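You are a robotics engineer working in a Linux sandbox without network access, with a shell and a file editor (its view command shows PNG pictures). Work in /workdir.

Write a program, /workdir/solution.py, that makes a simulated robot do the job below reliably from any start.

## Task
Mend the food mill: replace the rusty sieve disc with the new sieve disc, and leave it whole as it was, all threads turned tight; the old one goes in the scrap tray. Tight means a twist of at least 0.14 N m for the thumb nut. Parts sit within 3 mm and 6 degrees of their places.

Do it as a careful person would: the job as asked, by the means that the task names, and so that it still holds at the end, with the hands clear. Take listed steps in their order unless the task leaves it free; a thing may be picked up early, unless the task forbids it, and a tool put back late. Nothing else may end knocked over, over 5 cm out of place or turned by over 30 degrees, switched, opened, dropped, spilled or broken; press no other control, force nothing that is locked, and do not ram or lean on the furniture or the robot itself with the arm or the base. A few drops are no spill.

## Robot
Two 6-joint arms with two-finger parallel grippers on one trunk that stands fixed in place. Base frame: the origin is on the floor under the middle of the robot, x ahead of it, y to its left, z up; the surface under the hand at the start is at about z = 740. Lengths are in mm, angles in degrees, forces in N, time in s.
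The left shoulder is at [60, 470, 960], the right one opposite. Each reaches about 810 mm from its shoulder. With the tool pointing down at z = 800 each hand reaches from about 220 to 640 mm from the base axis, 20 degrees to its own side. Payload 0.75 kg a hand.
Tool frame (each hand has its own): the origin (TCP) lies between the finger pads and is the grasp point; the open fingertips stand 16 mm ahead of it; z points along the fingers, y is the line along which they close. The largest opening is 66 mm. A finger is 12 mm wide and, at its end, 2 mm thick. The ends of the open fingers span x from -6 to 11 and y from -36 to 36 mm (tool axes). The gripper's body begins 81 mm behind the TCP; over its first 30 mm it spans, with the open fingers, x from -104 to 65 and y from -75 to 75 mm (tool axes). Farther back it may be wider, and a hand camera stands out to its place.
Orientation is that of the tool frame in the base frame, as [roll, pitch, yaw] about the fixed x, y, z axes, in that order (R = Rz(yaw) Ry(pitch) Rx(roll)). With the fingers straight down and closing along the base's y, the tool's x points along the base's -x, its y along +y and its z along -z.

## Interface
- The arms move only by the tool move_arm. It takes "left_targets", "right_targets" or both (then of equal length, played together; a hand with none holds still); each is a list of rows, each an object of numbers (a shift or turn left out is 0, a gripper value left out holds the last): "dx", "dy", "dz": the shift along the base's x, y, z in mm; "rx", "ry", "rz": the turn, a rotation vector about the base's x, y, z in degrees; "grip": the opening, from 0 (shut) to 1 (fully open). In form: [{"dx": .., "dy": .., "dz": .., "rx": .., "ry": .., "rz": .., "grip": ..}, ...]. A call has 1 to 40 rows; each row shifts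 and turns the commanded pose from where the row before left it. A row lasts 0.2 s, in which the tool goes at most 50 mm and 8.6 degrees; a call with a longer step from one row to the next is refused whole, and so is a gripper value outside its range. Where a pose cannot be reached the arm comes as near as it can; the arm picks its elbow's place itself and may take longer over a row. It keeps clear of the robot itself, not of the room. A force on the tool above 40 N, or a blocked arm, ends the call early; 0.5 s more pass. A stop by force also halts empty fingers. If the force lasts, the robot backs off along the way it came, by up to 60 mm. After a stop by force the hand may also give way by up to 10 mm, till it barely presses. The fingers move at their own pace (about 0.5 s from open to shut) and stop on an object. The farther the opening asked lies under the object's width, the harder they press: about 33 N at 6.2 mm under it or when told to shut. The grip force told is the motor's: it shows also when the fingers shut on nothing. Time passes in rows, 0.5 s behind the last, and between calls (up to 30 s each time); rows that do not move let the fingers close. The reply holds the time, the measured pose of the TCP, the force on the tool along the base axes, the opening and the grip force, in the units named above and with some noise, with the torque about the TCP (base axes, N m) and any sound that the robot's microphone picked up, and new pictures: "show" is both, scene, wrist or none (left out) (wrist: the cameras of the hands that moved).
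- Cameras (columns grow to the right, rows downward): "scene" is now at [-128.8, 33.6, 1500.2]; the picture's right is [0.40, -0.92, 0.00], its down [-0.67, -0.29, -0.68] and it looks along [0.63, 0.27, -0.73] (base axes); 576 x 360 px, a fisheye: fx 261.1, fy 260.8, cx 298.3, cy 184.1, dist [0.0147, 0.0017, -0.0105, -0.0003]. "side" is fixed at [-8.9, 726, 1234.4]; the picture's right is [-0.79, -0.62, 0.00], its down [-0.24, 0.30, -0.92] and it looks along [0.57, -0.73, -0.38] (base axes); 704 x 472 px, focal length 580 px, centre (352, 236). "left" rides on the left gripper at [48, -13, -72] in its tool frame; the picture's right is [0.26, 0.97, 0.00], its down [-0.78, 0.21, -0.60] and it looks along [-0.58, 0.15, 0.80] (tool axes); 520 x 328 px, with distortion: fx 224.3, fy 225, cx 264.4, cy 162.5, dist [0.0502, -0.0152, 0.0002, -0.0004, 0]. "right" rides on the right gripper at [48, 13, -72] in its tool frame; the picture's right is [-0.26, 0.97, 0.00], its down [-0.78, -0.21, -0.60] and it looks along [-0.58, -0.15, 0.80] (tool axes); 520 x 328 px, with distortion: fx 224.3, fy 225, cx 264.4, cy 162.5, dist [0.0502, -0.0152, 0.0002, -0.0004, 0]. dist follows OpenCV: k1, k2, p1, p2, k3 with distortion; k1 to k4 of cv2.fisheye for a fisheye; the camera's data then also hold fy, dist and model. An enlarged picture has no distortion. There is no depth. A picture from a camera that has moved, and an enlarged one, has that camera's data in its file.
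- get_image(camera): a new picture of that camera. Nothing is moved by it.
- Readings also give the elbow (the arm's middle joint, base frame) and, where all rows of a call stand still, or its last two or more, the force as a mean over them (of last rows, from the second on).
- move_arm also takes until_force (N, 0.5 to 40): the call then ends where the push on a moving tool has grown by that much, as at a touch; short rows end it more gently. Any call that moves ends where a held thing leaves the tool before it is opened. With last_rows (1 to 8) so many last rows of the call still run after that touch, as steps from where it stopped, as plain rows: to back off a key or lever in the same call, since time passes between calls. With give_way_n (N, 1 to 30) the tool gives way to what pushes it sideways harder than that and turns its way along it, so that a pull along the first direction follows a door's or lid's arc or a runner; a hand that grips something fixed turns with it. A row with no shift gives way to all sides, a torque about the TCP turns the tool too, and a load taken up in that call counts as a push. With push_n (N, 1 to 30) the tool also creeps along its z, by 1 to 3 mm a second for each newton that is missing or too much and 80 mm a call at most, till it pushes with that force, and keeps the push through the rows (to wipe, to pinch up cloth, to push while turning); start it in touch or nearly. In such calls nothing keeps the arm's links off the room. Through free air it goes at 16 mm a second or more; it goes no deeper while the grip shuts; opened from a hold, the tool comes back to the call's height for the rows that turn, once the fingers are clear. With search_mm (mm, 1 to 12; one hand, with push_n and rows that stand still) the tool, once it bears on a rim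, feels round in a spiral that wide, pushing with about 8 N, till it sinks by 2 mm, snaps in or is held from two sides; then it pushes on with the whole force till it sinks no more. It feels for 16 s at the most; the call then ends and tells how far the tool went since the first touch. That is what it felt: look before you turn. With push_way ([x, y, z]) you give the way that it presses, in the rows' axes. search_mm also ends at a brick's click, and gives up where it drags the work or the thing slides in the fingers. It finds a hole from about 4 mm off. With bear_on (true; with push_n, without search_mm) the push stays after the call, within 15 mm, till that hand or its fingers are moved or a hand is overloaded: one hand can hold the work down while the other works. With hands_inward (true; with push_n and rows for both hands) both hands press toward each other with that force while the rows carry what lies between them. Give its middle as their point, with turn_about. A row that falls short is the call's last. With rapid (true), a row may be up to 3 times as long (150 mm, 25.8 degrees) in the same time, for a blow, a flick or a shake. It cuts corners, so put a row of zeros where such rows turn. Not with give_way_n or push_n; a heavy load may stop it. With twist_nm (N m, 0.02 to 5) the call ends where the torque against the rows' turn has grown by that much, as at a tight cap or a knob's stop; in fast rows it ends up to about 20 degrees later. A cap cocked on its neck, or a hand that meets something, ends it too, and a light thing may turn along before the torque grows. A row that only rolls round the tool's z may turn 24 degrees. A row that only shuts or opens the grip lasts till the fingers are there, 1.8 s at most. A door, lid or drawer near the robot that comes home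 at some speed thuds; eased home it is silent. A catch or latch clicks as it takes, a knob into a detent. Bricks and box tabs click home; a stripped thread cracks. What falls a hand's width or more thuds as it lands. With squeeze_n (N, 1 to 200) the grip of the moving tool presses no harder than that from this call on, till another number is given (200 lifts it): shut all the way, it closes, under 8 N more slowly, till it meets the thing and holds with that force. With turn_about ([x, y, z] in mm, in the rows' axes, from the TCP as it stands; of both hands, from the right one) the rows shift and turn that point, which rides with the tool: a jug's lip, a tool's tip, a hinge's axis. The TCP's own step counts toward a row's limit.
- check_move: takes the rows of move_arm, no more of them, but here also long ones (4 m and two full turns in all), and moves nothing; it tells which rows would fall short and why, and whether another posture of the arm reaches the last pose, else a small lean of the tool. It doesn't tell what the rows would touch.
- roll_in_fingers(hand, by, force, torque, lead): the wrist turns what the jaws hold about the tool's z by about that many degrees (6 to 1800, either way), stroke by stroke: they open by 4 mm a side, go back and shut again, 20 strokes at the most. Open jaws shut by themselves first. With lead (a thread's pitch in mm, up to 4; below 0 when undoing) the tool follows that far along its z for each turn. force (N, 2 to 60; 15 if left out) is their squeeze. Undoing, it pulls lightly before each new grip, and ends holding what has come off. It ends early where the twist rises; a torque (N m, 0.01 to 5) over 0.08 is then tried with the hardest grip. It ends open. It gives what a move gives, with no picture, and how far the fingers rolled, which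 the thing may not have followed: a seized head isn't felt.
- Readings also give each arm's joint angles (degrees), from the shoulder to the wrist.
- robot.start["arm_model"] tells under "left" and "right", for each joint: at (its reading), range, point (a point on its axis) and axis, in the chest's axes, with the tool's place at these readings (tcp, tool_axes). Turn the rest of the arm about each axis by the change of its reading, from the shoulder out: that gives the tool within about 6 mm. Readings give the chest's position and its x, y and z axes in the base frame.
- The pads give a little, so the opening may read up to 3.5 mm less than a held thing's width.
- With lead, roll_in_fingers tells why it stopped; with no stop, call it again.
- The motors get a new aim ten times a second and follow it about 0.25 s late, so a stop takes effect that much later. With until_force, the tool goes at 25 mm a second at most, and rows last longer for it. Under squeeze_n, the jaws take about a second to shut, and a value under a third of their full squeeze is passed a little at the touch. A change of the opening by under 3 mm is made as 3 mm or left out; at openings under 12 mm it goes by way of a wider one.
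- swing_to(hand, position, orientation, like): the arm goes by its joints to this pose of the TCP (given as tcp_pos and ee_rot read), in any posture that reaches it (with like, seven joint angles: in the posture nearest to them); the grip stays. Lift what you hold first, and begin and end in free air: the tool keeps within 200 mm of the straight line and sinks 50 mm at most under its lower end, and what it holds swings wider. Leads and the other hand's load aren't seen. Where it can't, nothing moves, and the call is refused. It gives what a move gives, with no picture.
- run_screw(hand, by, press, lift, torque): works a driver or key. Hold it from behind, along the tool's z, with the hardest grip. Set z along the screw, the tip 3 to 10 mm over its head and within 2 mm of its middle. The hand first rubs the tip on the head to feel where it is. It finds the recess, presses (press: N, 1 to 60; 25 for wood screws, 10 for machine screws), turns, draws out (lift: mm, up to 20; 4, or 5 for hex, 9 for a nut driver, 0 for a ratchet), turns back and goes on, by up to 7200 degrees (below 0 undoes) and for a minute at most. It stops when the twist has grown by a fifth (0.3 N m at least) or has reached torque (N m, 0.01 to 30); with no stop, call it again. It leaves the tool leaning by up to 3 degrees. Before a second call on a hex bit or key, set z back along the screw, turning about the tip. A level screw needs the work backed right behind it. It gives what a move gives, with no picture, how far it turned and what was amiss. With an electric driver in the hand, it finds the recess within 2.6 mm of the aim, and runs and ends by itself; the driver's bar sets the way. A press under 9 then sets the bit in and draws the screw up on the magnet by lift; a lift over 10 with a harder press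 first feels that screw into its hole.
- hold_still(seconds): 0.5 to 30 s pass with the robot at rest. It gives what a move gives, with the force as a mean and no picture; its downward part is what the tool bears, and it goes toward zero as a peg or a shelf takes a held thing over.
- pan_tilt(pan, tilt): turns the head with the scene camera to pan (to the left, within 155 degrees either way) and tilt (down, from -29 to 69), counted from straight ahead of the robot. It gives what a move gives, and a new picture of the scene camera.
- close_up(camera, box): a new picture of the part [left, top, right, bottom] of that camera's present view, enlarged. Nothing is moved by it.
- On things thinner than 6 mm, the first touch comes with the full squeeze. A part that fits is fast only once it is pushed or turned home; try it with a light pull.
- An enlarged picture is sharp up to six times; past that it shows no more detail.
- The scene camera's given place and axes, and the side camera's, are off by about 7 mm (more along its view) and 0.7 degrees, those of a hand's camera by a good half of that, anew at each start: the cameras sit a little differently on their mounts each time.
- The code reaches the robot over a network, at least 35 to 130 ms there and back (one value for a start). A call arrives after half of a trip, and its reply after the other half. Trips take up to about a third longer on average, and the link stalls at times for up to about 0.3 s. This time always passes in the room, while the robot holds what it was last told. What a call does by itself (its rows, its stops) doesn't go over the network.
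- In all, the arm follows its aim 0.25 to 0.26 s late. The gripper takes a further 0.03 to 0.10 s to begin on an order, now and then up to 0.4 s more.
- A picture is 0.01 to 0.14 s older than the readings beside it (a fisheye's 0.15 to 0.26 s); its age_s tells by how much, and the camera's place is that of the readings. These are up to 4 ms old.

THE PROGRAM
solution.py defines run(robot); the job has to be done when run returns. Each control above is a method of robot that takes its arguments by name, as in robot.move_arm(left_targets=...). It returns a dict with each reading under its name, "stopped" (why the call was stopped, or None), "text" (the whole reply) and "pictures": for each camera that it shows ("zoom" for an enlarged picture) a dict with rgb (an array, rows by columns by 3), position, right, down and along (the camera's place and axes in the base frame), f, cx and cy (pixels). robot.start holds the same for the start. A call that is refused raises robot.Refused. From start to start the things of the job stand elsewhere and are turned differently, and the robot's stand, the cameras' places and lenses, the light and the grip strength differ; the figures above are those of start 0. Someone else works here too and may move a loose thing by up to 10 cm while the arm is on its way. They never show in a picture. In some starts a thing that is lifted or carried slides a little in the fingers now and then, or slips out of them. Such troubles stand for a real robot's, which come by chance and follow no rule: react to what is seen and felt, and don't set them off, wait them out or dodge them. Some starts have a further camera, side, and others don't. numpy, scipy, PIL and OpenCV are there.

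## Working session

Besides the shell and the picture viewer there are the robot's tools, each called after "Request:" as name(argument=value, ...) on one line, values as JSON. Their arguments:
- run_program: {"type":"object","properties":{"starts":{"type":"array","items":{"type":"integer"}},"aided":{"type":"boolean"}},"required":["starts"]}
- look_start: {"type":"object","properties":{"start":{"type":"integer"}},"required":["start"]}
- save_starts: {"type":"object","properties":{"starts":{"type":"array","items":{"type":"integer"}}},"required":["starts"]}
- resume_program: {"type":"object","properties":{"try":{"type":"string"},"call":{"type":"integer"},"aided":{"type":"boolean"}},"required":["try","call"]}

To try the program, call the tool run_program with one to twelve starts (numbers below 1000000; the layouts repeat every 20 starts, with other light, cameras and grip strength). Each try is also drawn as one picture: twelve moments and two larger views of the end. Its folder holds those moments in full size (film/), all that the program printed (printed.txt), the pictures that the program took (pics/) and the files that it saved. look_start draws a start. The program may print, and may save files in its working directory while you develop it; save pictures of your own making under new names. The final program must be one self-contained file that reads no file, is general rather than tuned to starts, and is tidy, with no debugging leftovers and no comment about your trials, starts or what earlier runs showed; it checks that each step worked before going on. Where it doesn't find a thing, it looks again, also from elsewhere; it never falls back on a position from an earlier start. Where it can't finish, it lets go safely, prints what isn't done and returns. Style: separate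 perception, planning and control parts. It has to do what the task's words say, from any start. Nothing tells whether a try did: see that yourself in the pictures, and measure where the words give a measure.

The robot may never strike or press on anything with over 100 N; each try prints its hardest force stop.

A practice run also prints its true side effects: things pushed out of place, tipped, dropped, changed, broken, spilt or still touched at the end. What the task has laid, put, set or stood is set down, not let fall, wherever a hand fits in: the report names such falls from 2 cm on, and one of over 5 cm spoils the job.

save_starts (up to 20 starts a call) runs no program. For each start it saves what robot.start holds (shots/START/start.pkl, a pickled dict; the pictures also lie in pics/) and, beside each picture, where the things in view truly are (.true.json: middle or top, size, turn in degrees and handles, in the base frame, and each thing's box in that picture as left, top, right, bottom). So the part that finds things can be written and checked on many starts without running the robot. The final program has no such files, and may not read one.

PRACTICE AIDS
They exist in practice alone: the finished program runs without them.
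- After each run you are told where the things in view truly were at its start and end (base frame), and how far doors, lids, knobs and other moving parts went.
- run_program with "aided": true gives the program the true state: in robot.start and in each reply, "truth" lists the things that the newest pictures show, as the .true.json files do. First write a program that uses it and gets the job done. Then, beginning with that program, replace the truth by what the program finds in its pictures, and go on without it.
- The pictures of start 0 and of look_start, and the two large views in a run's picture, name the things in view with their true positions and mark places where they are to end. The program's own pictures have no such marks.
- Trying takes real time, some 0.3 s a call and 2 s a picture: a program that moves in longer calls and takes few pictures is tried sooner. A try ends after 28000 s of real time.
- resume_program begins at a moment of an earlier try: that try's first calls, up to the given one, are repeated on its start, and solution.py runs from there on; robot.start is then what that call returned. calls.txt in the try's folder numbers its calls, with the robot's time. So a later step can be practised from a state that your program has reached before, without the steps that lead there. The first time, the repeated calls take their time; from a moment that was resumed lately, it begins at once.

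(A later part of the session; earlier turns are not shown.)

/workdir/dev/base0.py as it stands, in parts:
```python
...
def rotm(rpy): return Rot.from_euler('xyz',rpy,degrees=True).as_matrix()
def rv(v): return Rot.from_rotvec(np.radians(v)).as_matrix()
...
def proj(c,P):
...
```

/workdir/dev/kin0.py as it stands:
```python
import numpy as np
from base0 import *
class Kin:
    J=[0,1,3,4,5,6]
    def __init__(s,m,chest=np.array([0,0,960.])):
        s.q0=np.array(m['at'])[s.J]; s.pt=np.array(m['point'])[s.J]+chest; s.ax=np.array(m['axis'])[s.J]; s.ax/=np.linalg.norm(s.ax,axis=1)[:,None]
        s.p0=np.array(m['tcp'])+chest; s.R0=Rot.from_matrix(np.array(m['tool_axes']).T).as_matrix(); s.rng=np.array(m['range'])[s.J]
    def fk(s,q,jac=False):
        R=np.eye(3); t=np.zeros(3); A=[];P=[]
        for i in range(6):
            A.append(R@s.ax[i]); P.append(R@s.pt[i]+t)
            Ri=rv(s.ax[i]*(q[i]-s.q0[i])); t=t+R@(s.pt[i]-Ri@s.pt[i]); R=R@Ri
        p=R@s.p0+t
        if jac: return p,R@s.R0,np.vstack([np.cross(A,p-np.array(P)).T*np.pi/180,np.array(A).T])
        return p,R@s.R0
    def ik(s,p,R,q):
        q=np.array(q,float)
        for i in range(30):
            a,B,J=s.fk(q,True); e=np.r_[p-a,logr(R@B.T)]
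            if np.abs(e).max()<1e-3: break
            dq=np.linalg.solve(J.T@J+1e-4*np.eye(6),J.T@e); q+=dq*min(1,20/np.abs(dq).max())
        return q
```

View /tmp/m.png

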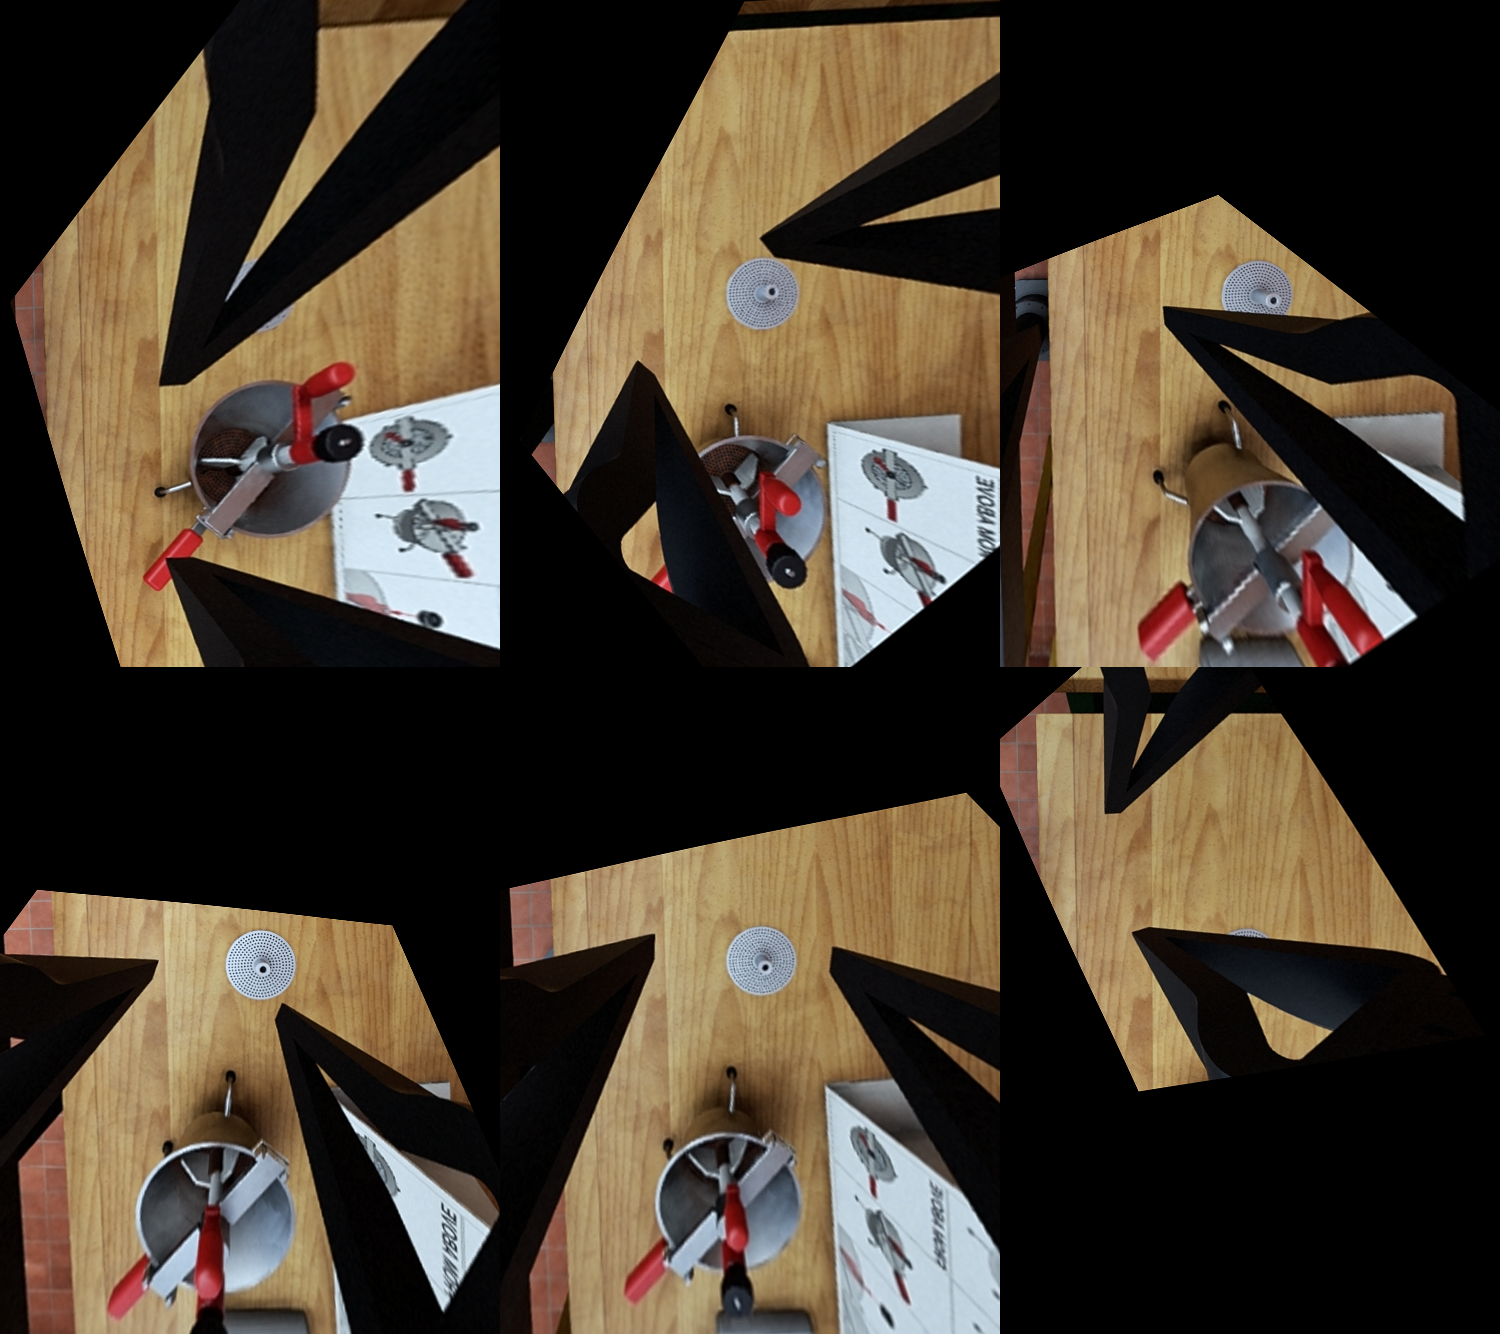

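```bash
cd /workdir; cat > dev/cal0.py <<'E'
import sys; sys.path.insert(0,'/workdir/dev')
from kin0 import *
import cv2
from scipy.optimize import least_squares
def camT(c): return np.array(c['position']),Rot.from_matrix(np.array([c['right'],c['down'],c['along']]).T).as_matrix()
def withpose(c,p,R): d=dict(c); d.update(position=p,right=R[:,0],down=R[:,1],along=R[:,2]); return d
G=1.5; xs=np.arange(200,860,G); ys=np.arange(-760,760,G); X,Y=np.meshgrid(xs,ys); W=np.stack([X.ravel(),Y.ravel(),0*X.ravel()+740],1)
def prep(c):
    im=cv2.GaussianBlur(c['rgb'],(0,0),0.8).astype('float32'); r,g,b=im[...,0],im[...,1],im[...,2]
    hsv=cv2.cvtColor(im/255,cv2.COLOR_RGB2HSV)
    m=((hsv[...,0]>20)&(hsv[...,0]<50)&(hsv[...,1]>0.25)&(hsv[...,2]>0.25)).astype('uint8')
    m=cv2.erode(cv2.morphologyEx(m,cv2.MORPH_CLOSE,np.ones((3,3))),np.ones((7,7),'uint8'),borderValue=0)
    return np.log(c['rgb'].astype('float32').mean(2)+10),m
def ortho(c,p,R,pre):
    u=proj(withpose(c,p,R),W); D=W-p; dist=np.linalg.norm(D,axis=1); z=D@R[:,2]
    gsd=z/c['f']*np.sqrt(dist/(p[2]-740))*np.sqrt(z/dist)
    u[(z<0.55*dist)|(gsd>2.8)]=-99; u=u.reshape(X.shape+(2,)).astype('float32')
    g=cv2.remap(pre[0],u[...,0],u[...,1],cv2.INTER_CUBIC); m=cv2.remap(pre[1],u[...,0],u[...,1],cv2.INTER_NEAREST).astype('float32')
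    bl=lambda a,s: cv2.GaussianBlur(a*m,(0,0),s)/(cv2.GaussianBlur(m,(0,0),s)+1e-6)
    h=(bl(g,0.9)-bl(g,4))*m
    return h,m
def match(A,B,rad,half=16,step=22):
    (a,ma),(b,mb)=A,B; k=2*half+1
    ok=cv2.blur(ma,(k,k))>0.98; ok&=cv2.blur(mb,(k,k))>0.95; out=[]; e=half+rad
    for i in range(e,a.shape[0]-e,step):
        for j in range(e,a.shape[1]-e,step):
            if not ok[i,j]: continue
            s=cv2.matchTemplate(b[i-e:i+e+1,j-e:j+e+1],a[i-half:i+half+1,j-half:j+half+1],cv2.TM_CCOEFF_NORMED)
            _,v,_,(x,y)=cv2.minMaxLoc(s)
            if v<0.6 or min(x,y)<1 or max(x,y)>2*rad-1: continue
            n=s[y-1:y+2,x-1:x+2]; g=np.array([n[1,2]-n[1,0],n[2,1]-n[0,1]])/2
            H=-np.array([[n[1,2]+n[1,0]-2*v,(n[2,2]+n[0,0]-n[0,2]-n[2,0])/4],[0,n[2,1]+n[0,1]-2*v]]); H[1,0]=H[0,1]
            w,V=np.linalg.eigh(H)
            if w[0]<0.005: continue
            d=np.linalg.solve(H,g)
            if np.abs(d).max()>1.2: continue
            L=(V*np.sqrt(w/0.2)).T
            out.append(np.r_[xs[j],ys[i],xs[j]+(x-rad+d[0])*G,ys[i]+(y-rad+d[1])*G,L.ravel(),v])
    return np.array(out).reshape(-1,9)
def allmatch(V,poses,pre,rad,maxpairs=6):
    O=[ortho(c,*T,p) for c,T,p in zip(V,poses,pre)]; sm=np.array([o[1][::8,::8].ravel() for o in O]); ov=sm@sm.T; np.fill_diagonal(ov,0)
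    pairs=sorted({tuple(sorted((i,j))) for i in range(len(V)) for j in np.argsort(-ov[i])[:maxpairs] if ov[i,j]>60})
    M=[]
    for i,j in pairs:
        m=match(O[i],O[j],rad)
        if len(m)<8: continue
        Hh,inl=cv2.findHomography(m[:,:2],m[:,2:4],cv2.RANSAC,2.0)
        if Hh is None or inl.sum()<8: continue
        m=m[inl[:,0]>0]
        ra=(np.c_[m[:,:2],0*m[:,0]+740]-poses[i][0])@poses[i][1]; rb=(np.c_[m[:,2:4],0*m[:,0]+740]-poses[j][0])@poses[j][1]
        M.append(np.c_[np.full(len(m),i),np.full(len(m),j),ra,rb,m[:,4:8]])
    return np.vstack(M)
def resid(M,P,R):
    i=M[:,0].astype(int); j=M[:,1].astype(int)
    def hit(k,r):
        d=np.einsum('nij,nj->ni',R[k],r); return P[k,:2]+d[:,:2]*((740-P[k,2])/d[:,2])[:,None],(P[k,2]-740)
    (a,ha),(b,hb)=hit(i,M[:,2:5]),hit(j,M[:,5:8])
    return np.einsum('nij,nj->ni',M[:,8:12].reshape(-1,2,2),a-b)*(600/(ha+hb))[:,None]
E
cat > /tmp/an.py <<'E'
from cal0 import *
import time
log=pickle.load(open('/workdir/runs/005_start0/log.pkl','rb'))
st=pickle.load(open('/workdir/shots/0/start.pkl','rb'))
for h,sg in(('right',1),('left',-1)):
    K=Kin(st['arm_model'][h]); rs=[r for t,r in log if t=='c'+h and r.get('pictures')]; V=[r['pictures'][h] for r in rs]
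    Q=np.array([K.ik(np.array(r[h+'_tcp_pos']),rotm(r[h+'_ee_rot']),np.array(r[h+'_joint angles'])[K.J]) for r in rs])
    T0=[camT(c) for c in V]; pre=[prep(c) for c in V]
    JJ=[K.fk(q,True) for q in Q]
    def poses(x):
        P=[];RR=[]
        for (p,R),(pt,Rt,J),q in zip(T0,JJ,Q):
            a,B=K.fk(q+x[:6]); D=B@Rt.T
            P.append(a+D@(p-pt+R@x[6:9])); RR.append(D@R@rv(x[9:12]))
        return np.array(P),np.array(RR)
    x=np.zeros(12); sig=np.r_[[2]*6,[4]*3,[1]*3]
    for rad in (24,8,4):
        t=time.time(); P,R=poses(x); M=allmatch(V,list(zip(P,R)),pre,rad); t=time.time()-t
        s=least_squares(lambda x:np.r_[resid(M,*poses(x)).ravel(),x/sig],x,loss='soft_l1',f_scale=0.5); x=s.x
        print(h,rad,len(M),'%.1fs'%t,x,np.median(np.abs(s.fun)))
    pickle.dump((M,Q,T0,x,poses(x),[r['cmd'] for r in rs]),open(f'/tmp/cal_{h}.pkl','wb'))
E
PYTHONPATH=dev python3 /tmp/an.py
```

```text
Traceback (most recent call last):
  File "/tmp/an.py", line 1, in <module>
    from cal0 import *
  File "/workdir/dev/cal0.py", line 3, in <module>
    import cv2
ModuleNotFoundError: No module named 'cv2'
```

```bash
cd /workdir; echo $PYTHONPATH; PYTHONPATH=$PYTHONPATH:/workdir/dev python3 /tmp/an.py
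```

```text
right 24 11521 3.4s [-13.02   0.39  -0.44   1.68   0.22 -54.29  39.19  21.36   8.75  -0.22 -31.23  41.73] 0.25088102007456037
right 8 12774 5.2s [-26.18   0.41  -0.45   1.66   0.22 -51.14  37.65  19.75   7.6   -0.21 -29.37  39.21] 0.22221427219690393
right 4 12052 4.8s [-44.7    0.43  -0.48   1.65   0.24 -57.35  40.75  23.18  10.2   -0.21 -33.1   44.17] 0.20520297659091855
left 24 10354 3.1s [-4.37  0.33 -0.29 -1.14  1.93  0.54  2.99 -0.7   0.71  0.44  0.22 -0.51] 0.21566652807502124
left 8 10692 4.7s [-16.48   0.3   -0.26  -1.15   1.91   0.44   3.    -0.63   0.8    0.46   0.26  -0.59] 0.21191740097479744
left 4 10995 4.5s [-42.44   0.33  -0.28  -1.16   1.93   0.49   2.95  -0.65   0.8    0.46   0.24  -0.55] 0.21117590947332388/workdir/dev/cal0.py:16: RuntimeWarning: invalid value encountered in sqrt
  gsd=z/c['f']*np.sqrt(dist/(p[2]-740))*np.sqrt(z/dist)
```

```bash
cd /workdir; cat > /tmp/an.py <<'E'
from cal0 import *
from scipy.sparse import lil_matrix
st=pickle.load(open('/workdir/shots/0/start.pkl','rb'))
def irls(f,x,sig,it=6,c=0.6):
    for k in range(it):
        r=f(x); J=np.stack([(f(x+1e-3*e)-r)/1e-3 for e in np.eye(len(x))],1)
        w=np.repeat(1/(1+(r.reshape(-1,2)**2).sum(1)/c**2),2)
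        H=J.T@(J*w[:,None])/c**2+np.diag(1/sig**2); x=x-np.linalg.solve(H,J.T@(w*r)/c**2+x/sig**2)
    return x,f(x),np.linalg.inv(H)
for h,sg in(('right',1),('left',-1)):
    K=Kin(st['arm_model'][h]); M,Q,T0,x,(P,R),cmd=pickle.load(open(f'/tmp/cal_{h}.pkl','rb'))
    a=np.radians(x[0])*(1 if h=='right' else -1); Rz=np.array([[np.cos(a),np.sin(a)],[-np.sin(a),np.cos(a)]])
    M=M[::2]; M[:,8:12]=(M[:,8:12].reshape(-1,2,2)@Rz.T).reshape(-1,4)
    JJ=[K.fk(q,True) for q in Q]
    TAU=[];LAG=[]
    for q,(p,Rt,J),cm in zip(Q,JJ,cmd):
        # gravity torque of hand, forearm
        Jv=J[:3]*180/np.pi; A=J[3:].T; c=Rt@np.array([-10,0,-110.])
        tz=-(Jv[2]+np.cross(A,c)[:,2])
        TAU.append(tz/500); LAG.append(K.ik(*cm,q)-q)
    TAU=np.array(TAU); LAG=np.array(LAG); LAG=(LAG-LAG.mean(0))/LAG.std(0)
    def poses(x):
        P=[];RR=[]
        for (p,R),(pt,Rt,J),q,tau,lag in zip(T0,JJ,Q,TAU,LAG):
            a,B=K.fk(q+x[:6]+x[12:18]*tau+x[18:24]*lag+x[27:33]*(q-Q.mean(0))/50); D=B@Rt.T
            Rb=rv([x[24],x[25],0]); sh=np.array([60,-470*sg,912.])
            P.append(sh+Rb@(a+D@(p-pt+R@x[6:9])-sh)+[0,0,x[26]]); RR.append(Rb@D@R@rv(x[9:12]))
        return np.array(P),np.array(RR)
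    e=1e-3
    base=np.r_[e,2,2,2,2,e,4,4,4,1,1,1]
    for name,sig in dict(off=np.r_[base,[e]*21],flex=np.r_[base,[e,2,2,2,2,2],[e]*15],play=np.r_[base,[e,2,2,2,2,2],[.3]*6,[e]*9],tilt=np.r_[base,[e,2,2,2,2,2],[.3]*6,1,1,3,[e]*6],gain=np.r_[base,[e,2,2,2,2,2],[.3]*6,1,1,3,[.5]*6]).items():
        x,r,C=irls(lambda x:resid(M,*poses(x)).ravel(),np.zeros(33),sig,5)
        print(h,name,'%.4f'%np.median(np.abs(r)),x[:6],x[6:12],x[12:18],x[18:24],x[24:27],x[27:])
    P,R=poses(x); n=len(P)
    def f(y):
        y=y.reshape(n,6); return resid(M,P+y[:,:3],Rot.from_rotvec(np.radians(y[:,3:])).as_matrix()@R).ravel()
    y,r,C=irls(f,np.zeros(6*n),np.tile([2,2,2,.5,.5,.5],n),3); print('free %.4f'%np.median(np.abs(r)),np.median(np.abs(y.reshape(n,6)),0))
E
PYTHONPATH=$PYTHONPATH:/workdir/dev python3 /tmp/an.py
```

```text
right off 0.2236 [-0.    0.41 -0.44  1.63  0.22 -0.  ] [ 0.52  5.02 -3.31 -0.23  1.24 -1.69] [ 0. -0.  0.  0.  0.  0.] [-0.   -0.    0.01  0.   -0.    0.  ] [ 0.  0. -0.] [ 0. -0.  0. -0. -0.  0.]
right flex 0.1954 [-0.    0.68 -0.61  1.63  0.29 -0.  ] [ 0.74  4.71 -3.11 -0.25  1.22 -1.72] [ 0.   -0.38 -0.04  0.3   0.28  2.87] [-0.   -0.01  0.    0.   -0.   -0.  ] [ 0.  0. -0.] [ 0. -0. -0.  0.  0.  0.]
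right play 0.1925 [-0.    0.66 -0.53  1.64  0.28 -0.  ] [ 0.73  4.79 -3.13 -0.25  1.22 -1.72] [ 0.   -0.36 -0.11  0.49  0.27  3.49] [-0.01 -0.02  0.01  0.01  0.   -0.  ] [ 0.  0. -0.] [-0.  0. -0.  0.  0.  0.]
right tilt 0.1368 [ 0.   -0.54 -0.2   1.62  0.3  -0.  ] [ 0.88  4.68 -3.59 -0.31  1.18 -1.7 ] [ 0.    0.1  -0.   -0.19 -0.16  0.57] [ 0.01 -0.01  0.01 -0.   -0.    0.  ] [ 0.08  0.59 -1.01] [-0. -0. -0.  0. -0.  0.]
right gain 0.1332 [ 0.   -0.58 -0.12  1.62  0.33 -0.  ] [ 0.89  4.8  -3.85 -0.31  1.18 -1.7 ] [ 0.    0.09 -0.09  0.62 -0.43  1.23] [ 0.   -0.01  0.01 -0.02 -0.    0.01] [ 0.09  0.58 -1.63] [ 0.01 -0.02 -0.02  0.15 -0.03  0.02]
free 0.0589 [0.16 0.21 0.1  0.04 0.03 0.03]
left off 0.1918 [-0.    0.35 -0.32 -1.16  1.95  0.  ] [ 2.45 -0.66  0.73  0.46  0.55 -0.93] [ 0. -0.  0.  0.  0.  0.] [ 0.   -0.    0.01 -0.   -0.   -0.  ] [ 0.  0. -0.] [ 0. -0.  0. -0.  0. -0.]
left flex 0.1661 [ 0.    0.55 -0.45 -1.16  2.04  0.  ] [ 2.39 -1.11  1.24  0.45  0.55 -0.9 ] [ 0.   -0.34 -0.05  0.96  0.64  1.47] [ 0. -0.  0. -0.  0. -0.] [0. 0. 0.] [ 0.  0. -0. -0.  0. -0.]
left play 0.1649 [ 0.    0.57 -0.47 -1.15  2.04  0.  ] [ 2.4  -1.1   1.25  0.45  0.56 -0.89] [ 0.   -0.36 -0.04  0.86  0.58  0.17] [-0.01 -0.    0.   -0.01 -0.   -0.02] [0. 0. 0.] [ 0.  0. -0.  0.  0. -0.]
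left tilt 0.1416 [ 0.    0.12 -0.3  -1.16  2.09 -0.  ] [ 2.33 -1.03  0.19  0.39  0.57 -0.87] [ 0.   -0.33 -0.16 -0.27 -0.16 -1.62] [-0.01 -0.    0.   -0.01 -0.01 -0.01] [ 0.22  0.36 -0.29] [ 0.  0. -0. -0.  0. -0.]
left gain 0.1349 [ 0.    0.27 -0.43 -1.16  2.07  0.  ] [ 2.31 -1.24  0.38  0.38  0.57 -0.87] [ 0.   -0.53  0.06  0.12  0.25 -3.2 ] [-0.   -0.    0.   -0.01 -0.01 -0.01] [0.24 0.38 0.52] [ 0.03  0.18  0.09  0.04  0.08 -0.  ]
free 0.0682 [0.2  0.18 0.16 0.03 0.03 0.02]
```

```bash
cd /workdir; cat > /tmp/an.py <<'E'
from cal0 import *
for s in range(0,20,2):
    st=pickle.load(open(f'/workdir/shots/{s}/start.pkl','rb'))
    o=[]
    for h in('right','left'):
        c=st['pictures'][h]; pm=np.array(st[h+'_tcp_pos']); Rm=rotm(st[h+'_ee_rot'])
        o+=[Rm.T@(c['position']-pm),Rm.T@c['along'],c['f'],c['rgb'].shape[:2]]
    c=st['pictures']['scene']
    print(s,*o,c['position'],c['f'],c['rgb'].shape[:2],c.get('model'),st['arm_model']['right']['point'][1],st['arm_model']['left']['point'][1])
st=pickle.load(open('/workdir/shots/0/start.pkl','rb'))
log=pickle.load(open('/workdir/runs/005_start0/log.pkl','rb'))
for h in('right','left'):
    K=Kin(st['arm_model'][h]); rs=[r for t,r in log if t=='c'+h]
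    Q=np.array([K.ik(np.array(r[h+'_tcp_pos']),rotm(r[h+'_ee_rot']),np.array(r[h+'_joint angles'])[K.J]) for r in rs if 'cmd' in r])
    QC=np.array([K.ik(*r['cmd'],q) for r,q in zip([r for r in rs if 'cmd' in r],Q)])
    TAU=[]
    for q in Q:
        p,Rt,J=K.fk(q,True); Jv=J[:3]*180/np.pi; A=J[3:].T; c=Rt@np.array([-10,0,-110.]); TAU.append(-(Jv[2]+np.cross(A,c)[:,2])/500)
    TAU=np.array(TAU)[1:]; L=(QC-Q)[1:]; D=np.diff(QC,axis=0)
    for j in range(6):
        ok=np.abs(D[:,j])>3; sg=np.sign(D[ok,j]); t=TAU[ok,j]
        A=np.c_[np.ones(ok.sum()),sg,t,sg*np.abs(t)] if j else np.c_[np.ones(ok.sum()),sg]
        x=np.linalg.lstsq(A,L[ok,j],rcond=None)[0]; print(h,j,x,'res %.2f'%(A@x-L[ok,j]).std(),'tau %.2f %.2f'%(t.min(),t.max()))
E
cat > env.sh <<'E'
export PYTHONPATH=$PYTHONPATH:/workdir/dev
E
. env.sh; python3 /tmp/an.py
```

```text
0 [ 48.03  13.3  -72.89] [-0.58 -0.15  0.8 ] 224.3 (328, 520) [ 48.68 -11.74 -72.57] [-0.58  0.15  0.8 ] 224.3 (328, 520) [-128.8   33.6 1500.2] 261.1 (360, 576) fisheye [60.0, -470.0, 0.0] [60.0, 470.0, 0.0]
2 [ 48.83  12.42 -73.16] [-0.58 -0.15  0.8 ] 224.3 (328, 520) [ 48.45 -13.85 -72.37] [-0.58  0.15  0.8 ] 224.3 (328, 520) [-136.1    4.5 1482.8] 261.1 (360, 576) fisheye [60.0, -470.0, 0.0] [60.0, 470.0, 0.0]
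4 [ 48.78  13.33 -73.49] [-0.58 -0.15  0.8 ] 224.3 (328, 520) [ 49.18 -12.39 -72.63] [-0.58  0.15  0.8 ] 224.3 (328, 520) [-139.8   27.  1484.2] 261.1 (360, 576) fisheye [60.0, -470.0, 0.0] [60.0, 470.0, 0.0]
6 [ 49.29  12.58 -72.85] [-0.58 -0.15  0.8 ] 224.3 (328, 520) [ 47.14 -13.02 -70.42] [-0.58  0.15  0.8 ] 224.3 (328, 520) [-148.4   -5.6 1472.5] 261.1 (360, 576) fisheye [60.0, -470.0, 0.0] [60.0, 470.0, 0.0]
8 [ 48.91  12.42 -72.93] [-0.58 -0.15  0.8 ] 224.3 (328, 520) [ 48.28 -13.12 -72.71] [-0.58  0.15  0.8 ] 224.3 (328, 520) [-143.   -22.9 1479.8] 261.1 (360, 576) fisheye [60.0, -470.0, 0.0] [60.0, 470.0, 0.0]
10 [ 47.69  12.37 -72.76] [-0.58 -0.15  0.8 ] 224.3 (328, 520) [ 47.48 -12.4  -72.43] [-0.58  0.15  0.8 ] 224.3 (328, 520) [-134.4  -36.  1494. ] 261.1 (360, 576) fisheye [60.0, -470.0, 0.0] [60.0, 470.0, 0.0]
12 [ 43.53  11.67 -67.  ] [-0.58 -0.15  0.8 ] 224.3 (328, 520) [ 47.81 -12.47 -72.68] [-0.58  0.15  0.8 ] 224.3 (328, 520) [-148.2   -0.4 1472.5] 261.1 (360, 576) fisheye [60.0, -470.0, 0.0] [60.0, 470.0, 0.0]
14 [ 48.11  11.92 -72.61] [-0.58 -0.15  0.8 ] 224.3 (328, 520) [ 45.69 -12.65 -70.04] [-0.58  0.15  0.8 ] 224.3 (328, 520) [-121.9   -7.  1500.4] 261.1 (360, 576) fisheye [60.0, -470.0, 0.0] [60.0, 470.0, 0.0]
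16 [ 47.5   12.92 -73.39] [-0.58 -0.15  0.8 ] 224.3 (328, 520) [ 47.58 -11.99 -72.63] [-0.58  0.15  0.8 ] 224.3 (328, 520) [-122.8   -1.9 1498.7] 261.1 (360, 576) fisheye [60.0, -470.0, 0.0] [60.0, 470.0, 0.0]
18 [ 47.74  13.26 -72.9 ] [-0.58 -0.15  0.8 ] 224.3 (328, 520) [ 48.51 -11.8  -72.63] [-0.58  0.15  0.8 ] 224.3 (328, 520) [-148.3   -4.2 1472.5] 261.1 (360, 576) fisheye [60.0, -470.0, 0.0] [60.0, 470.0, 0.0]
right 0 [0.13 0.18] res 0.22 tau -0.00 -0.00
right 1 [ 2.16  0.69 -3.62  0.46] res 0.34 tau 0.50 1.02
right 2 [-2.07 -0.36  4.8   1.23] res 0.40 tau 0.44 0.65
right 3 [-0.26  0.26 -4.03 -1.01] res 0.57 tau -0.09 0.05
right 4 [-1.35  0.47 -7.19 -7.46] res 0.42 tau -0.09 0.08
right 5 [  0.5   -0.08 -71.93  50.99] res 0.62 tau -0.01 0.01
left 0 [0.24 0.16] res 0.27 tau -0.00 -0.00
left 1 [ 2.33  1.   -3.79  0.11] res 0.36 tau 0.46 1.07
left 2 [ 0.84 -2.66 -0.35  5.03] res 0.96 tau 0.45 0.66
left 3 [-0.24  0.16 -0.1   0.35] res 0.39 tau -0.07 0.08
left 4 [-1.33  0.13 -0.41  2.34] res 0.72 tau -0.08 0.08
left 5 [  0.38   0.19 -54.96  21.74] res 0.45 tau -0.01 0.01
```

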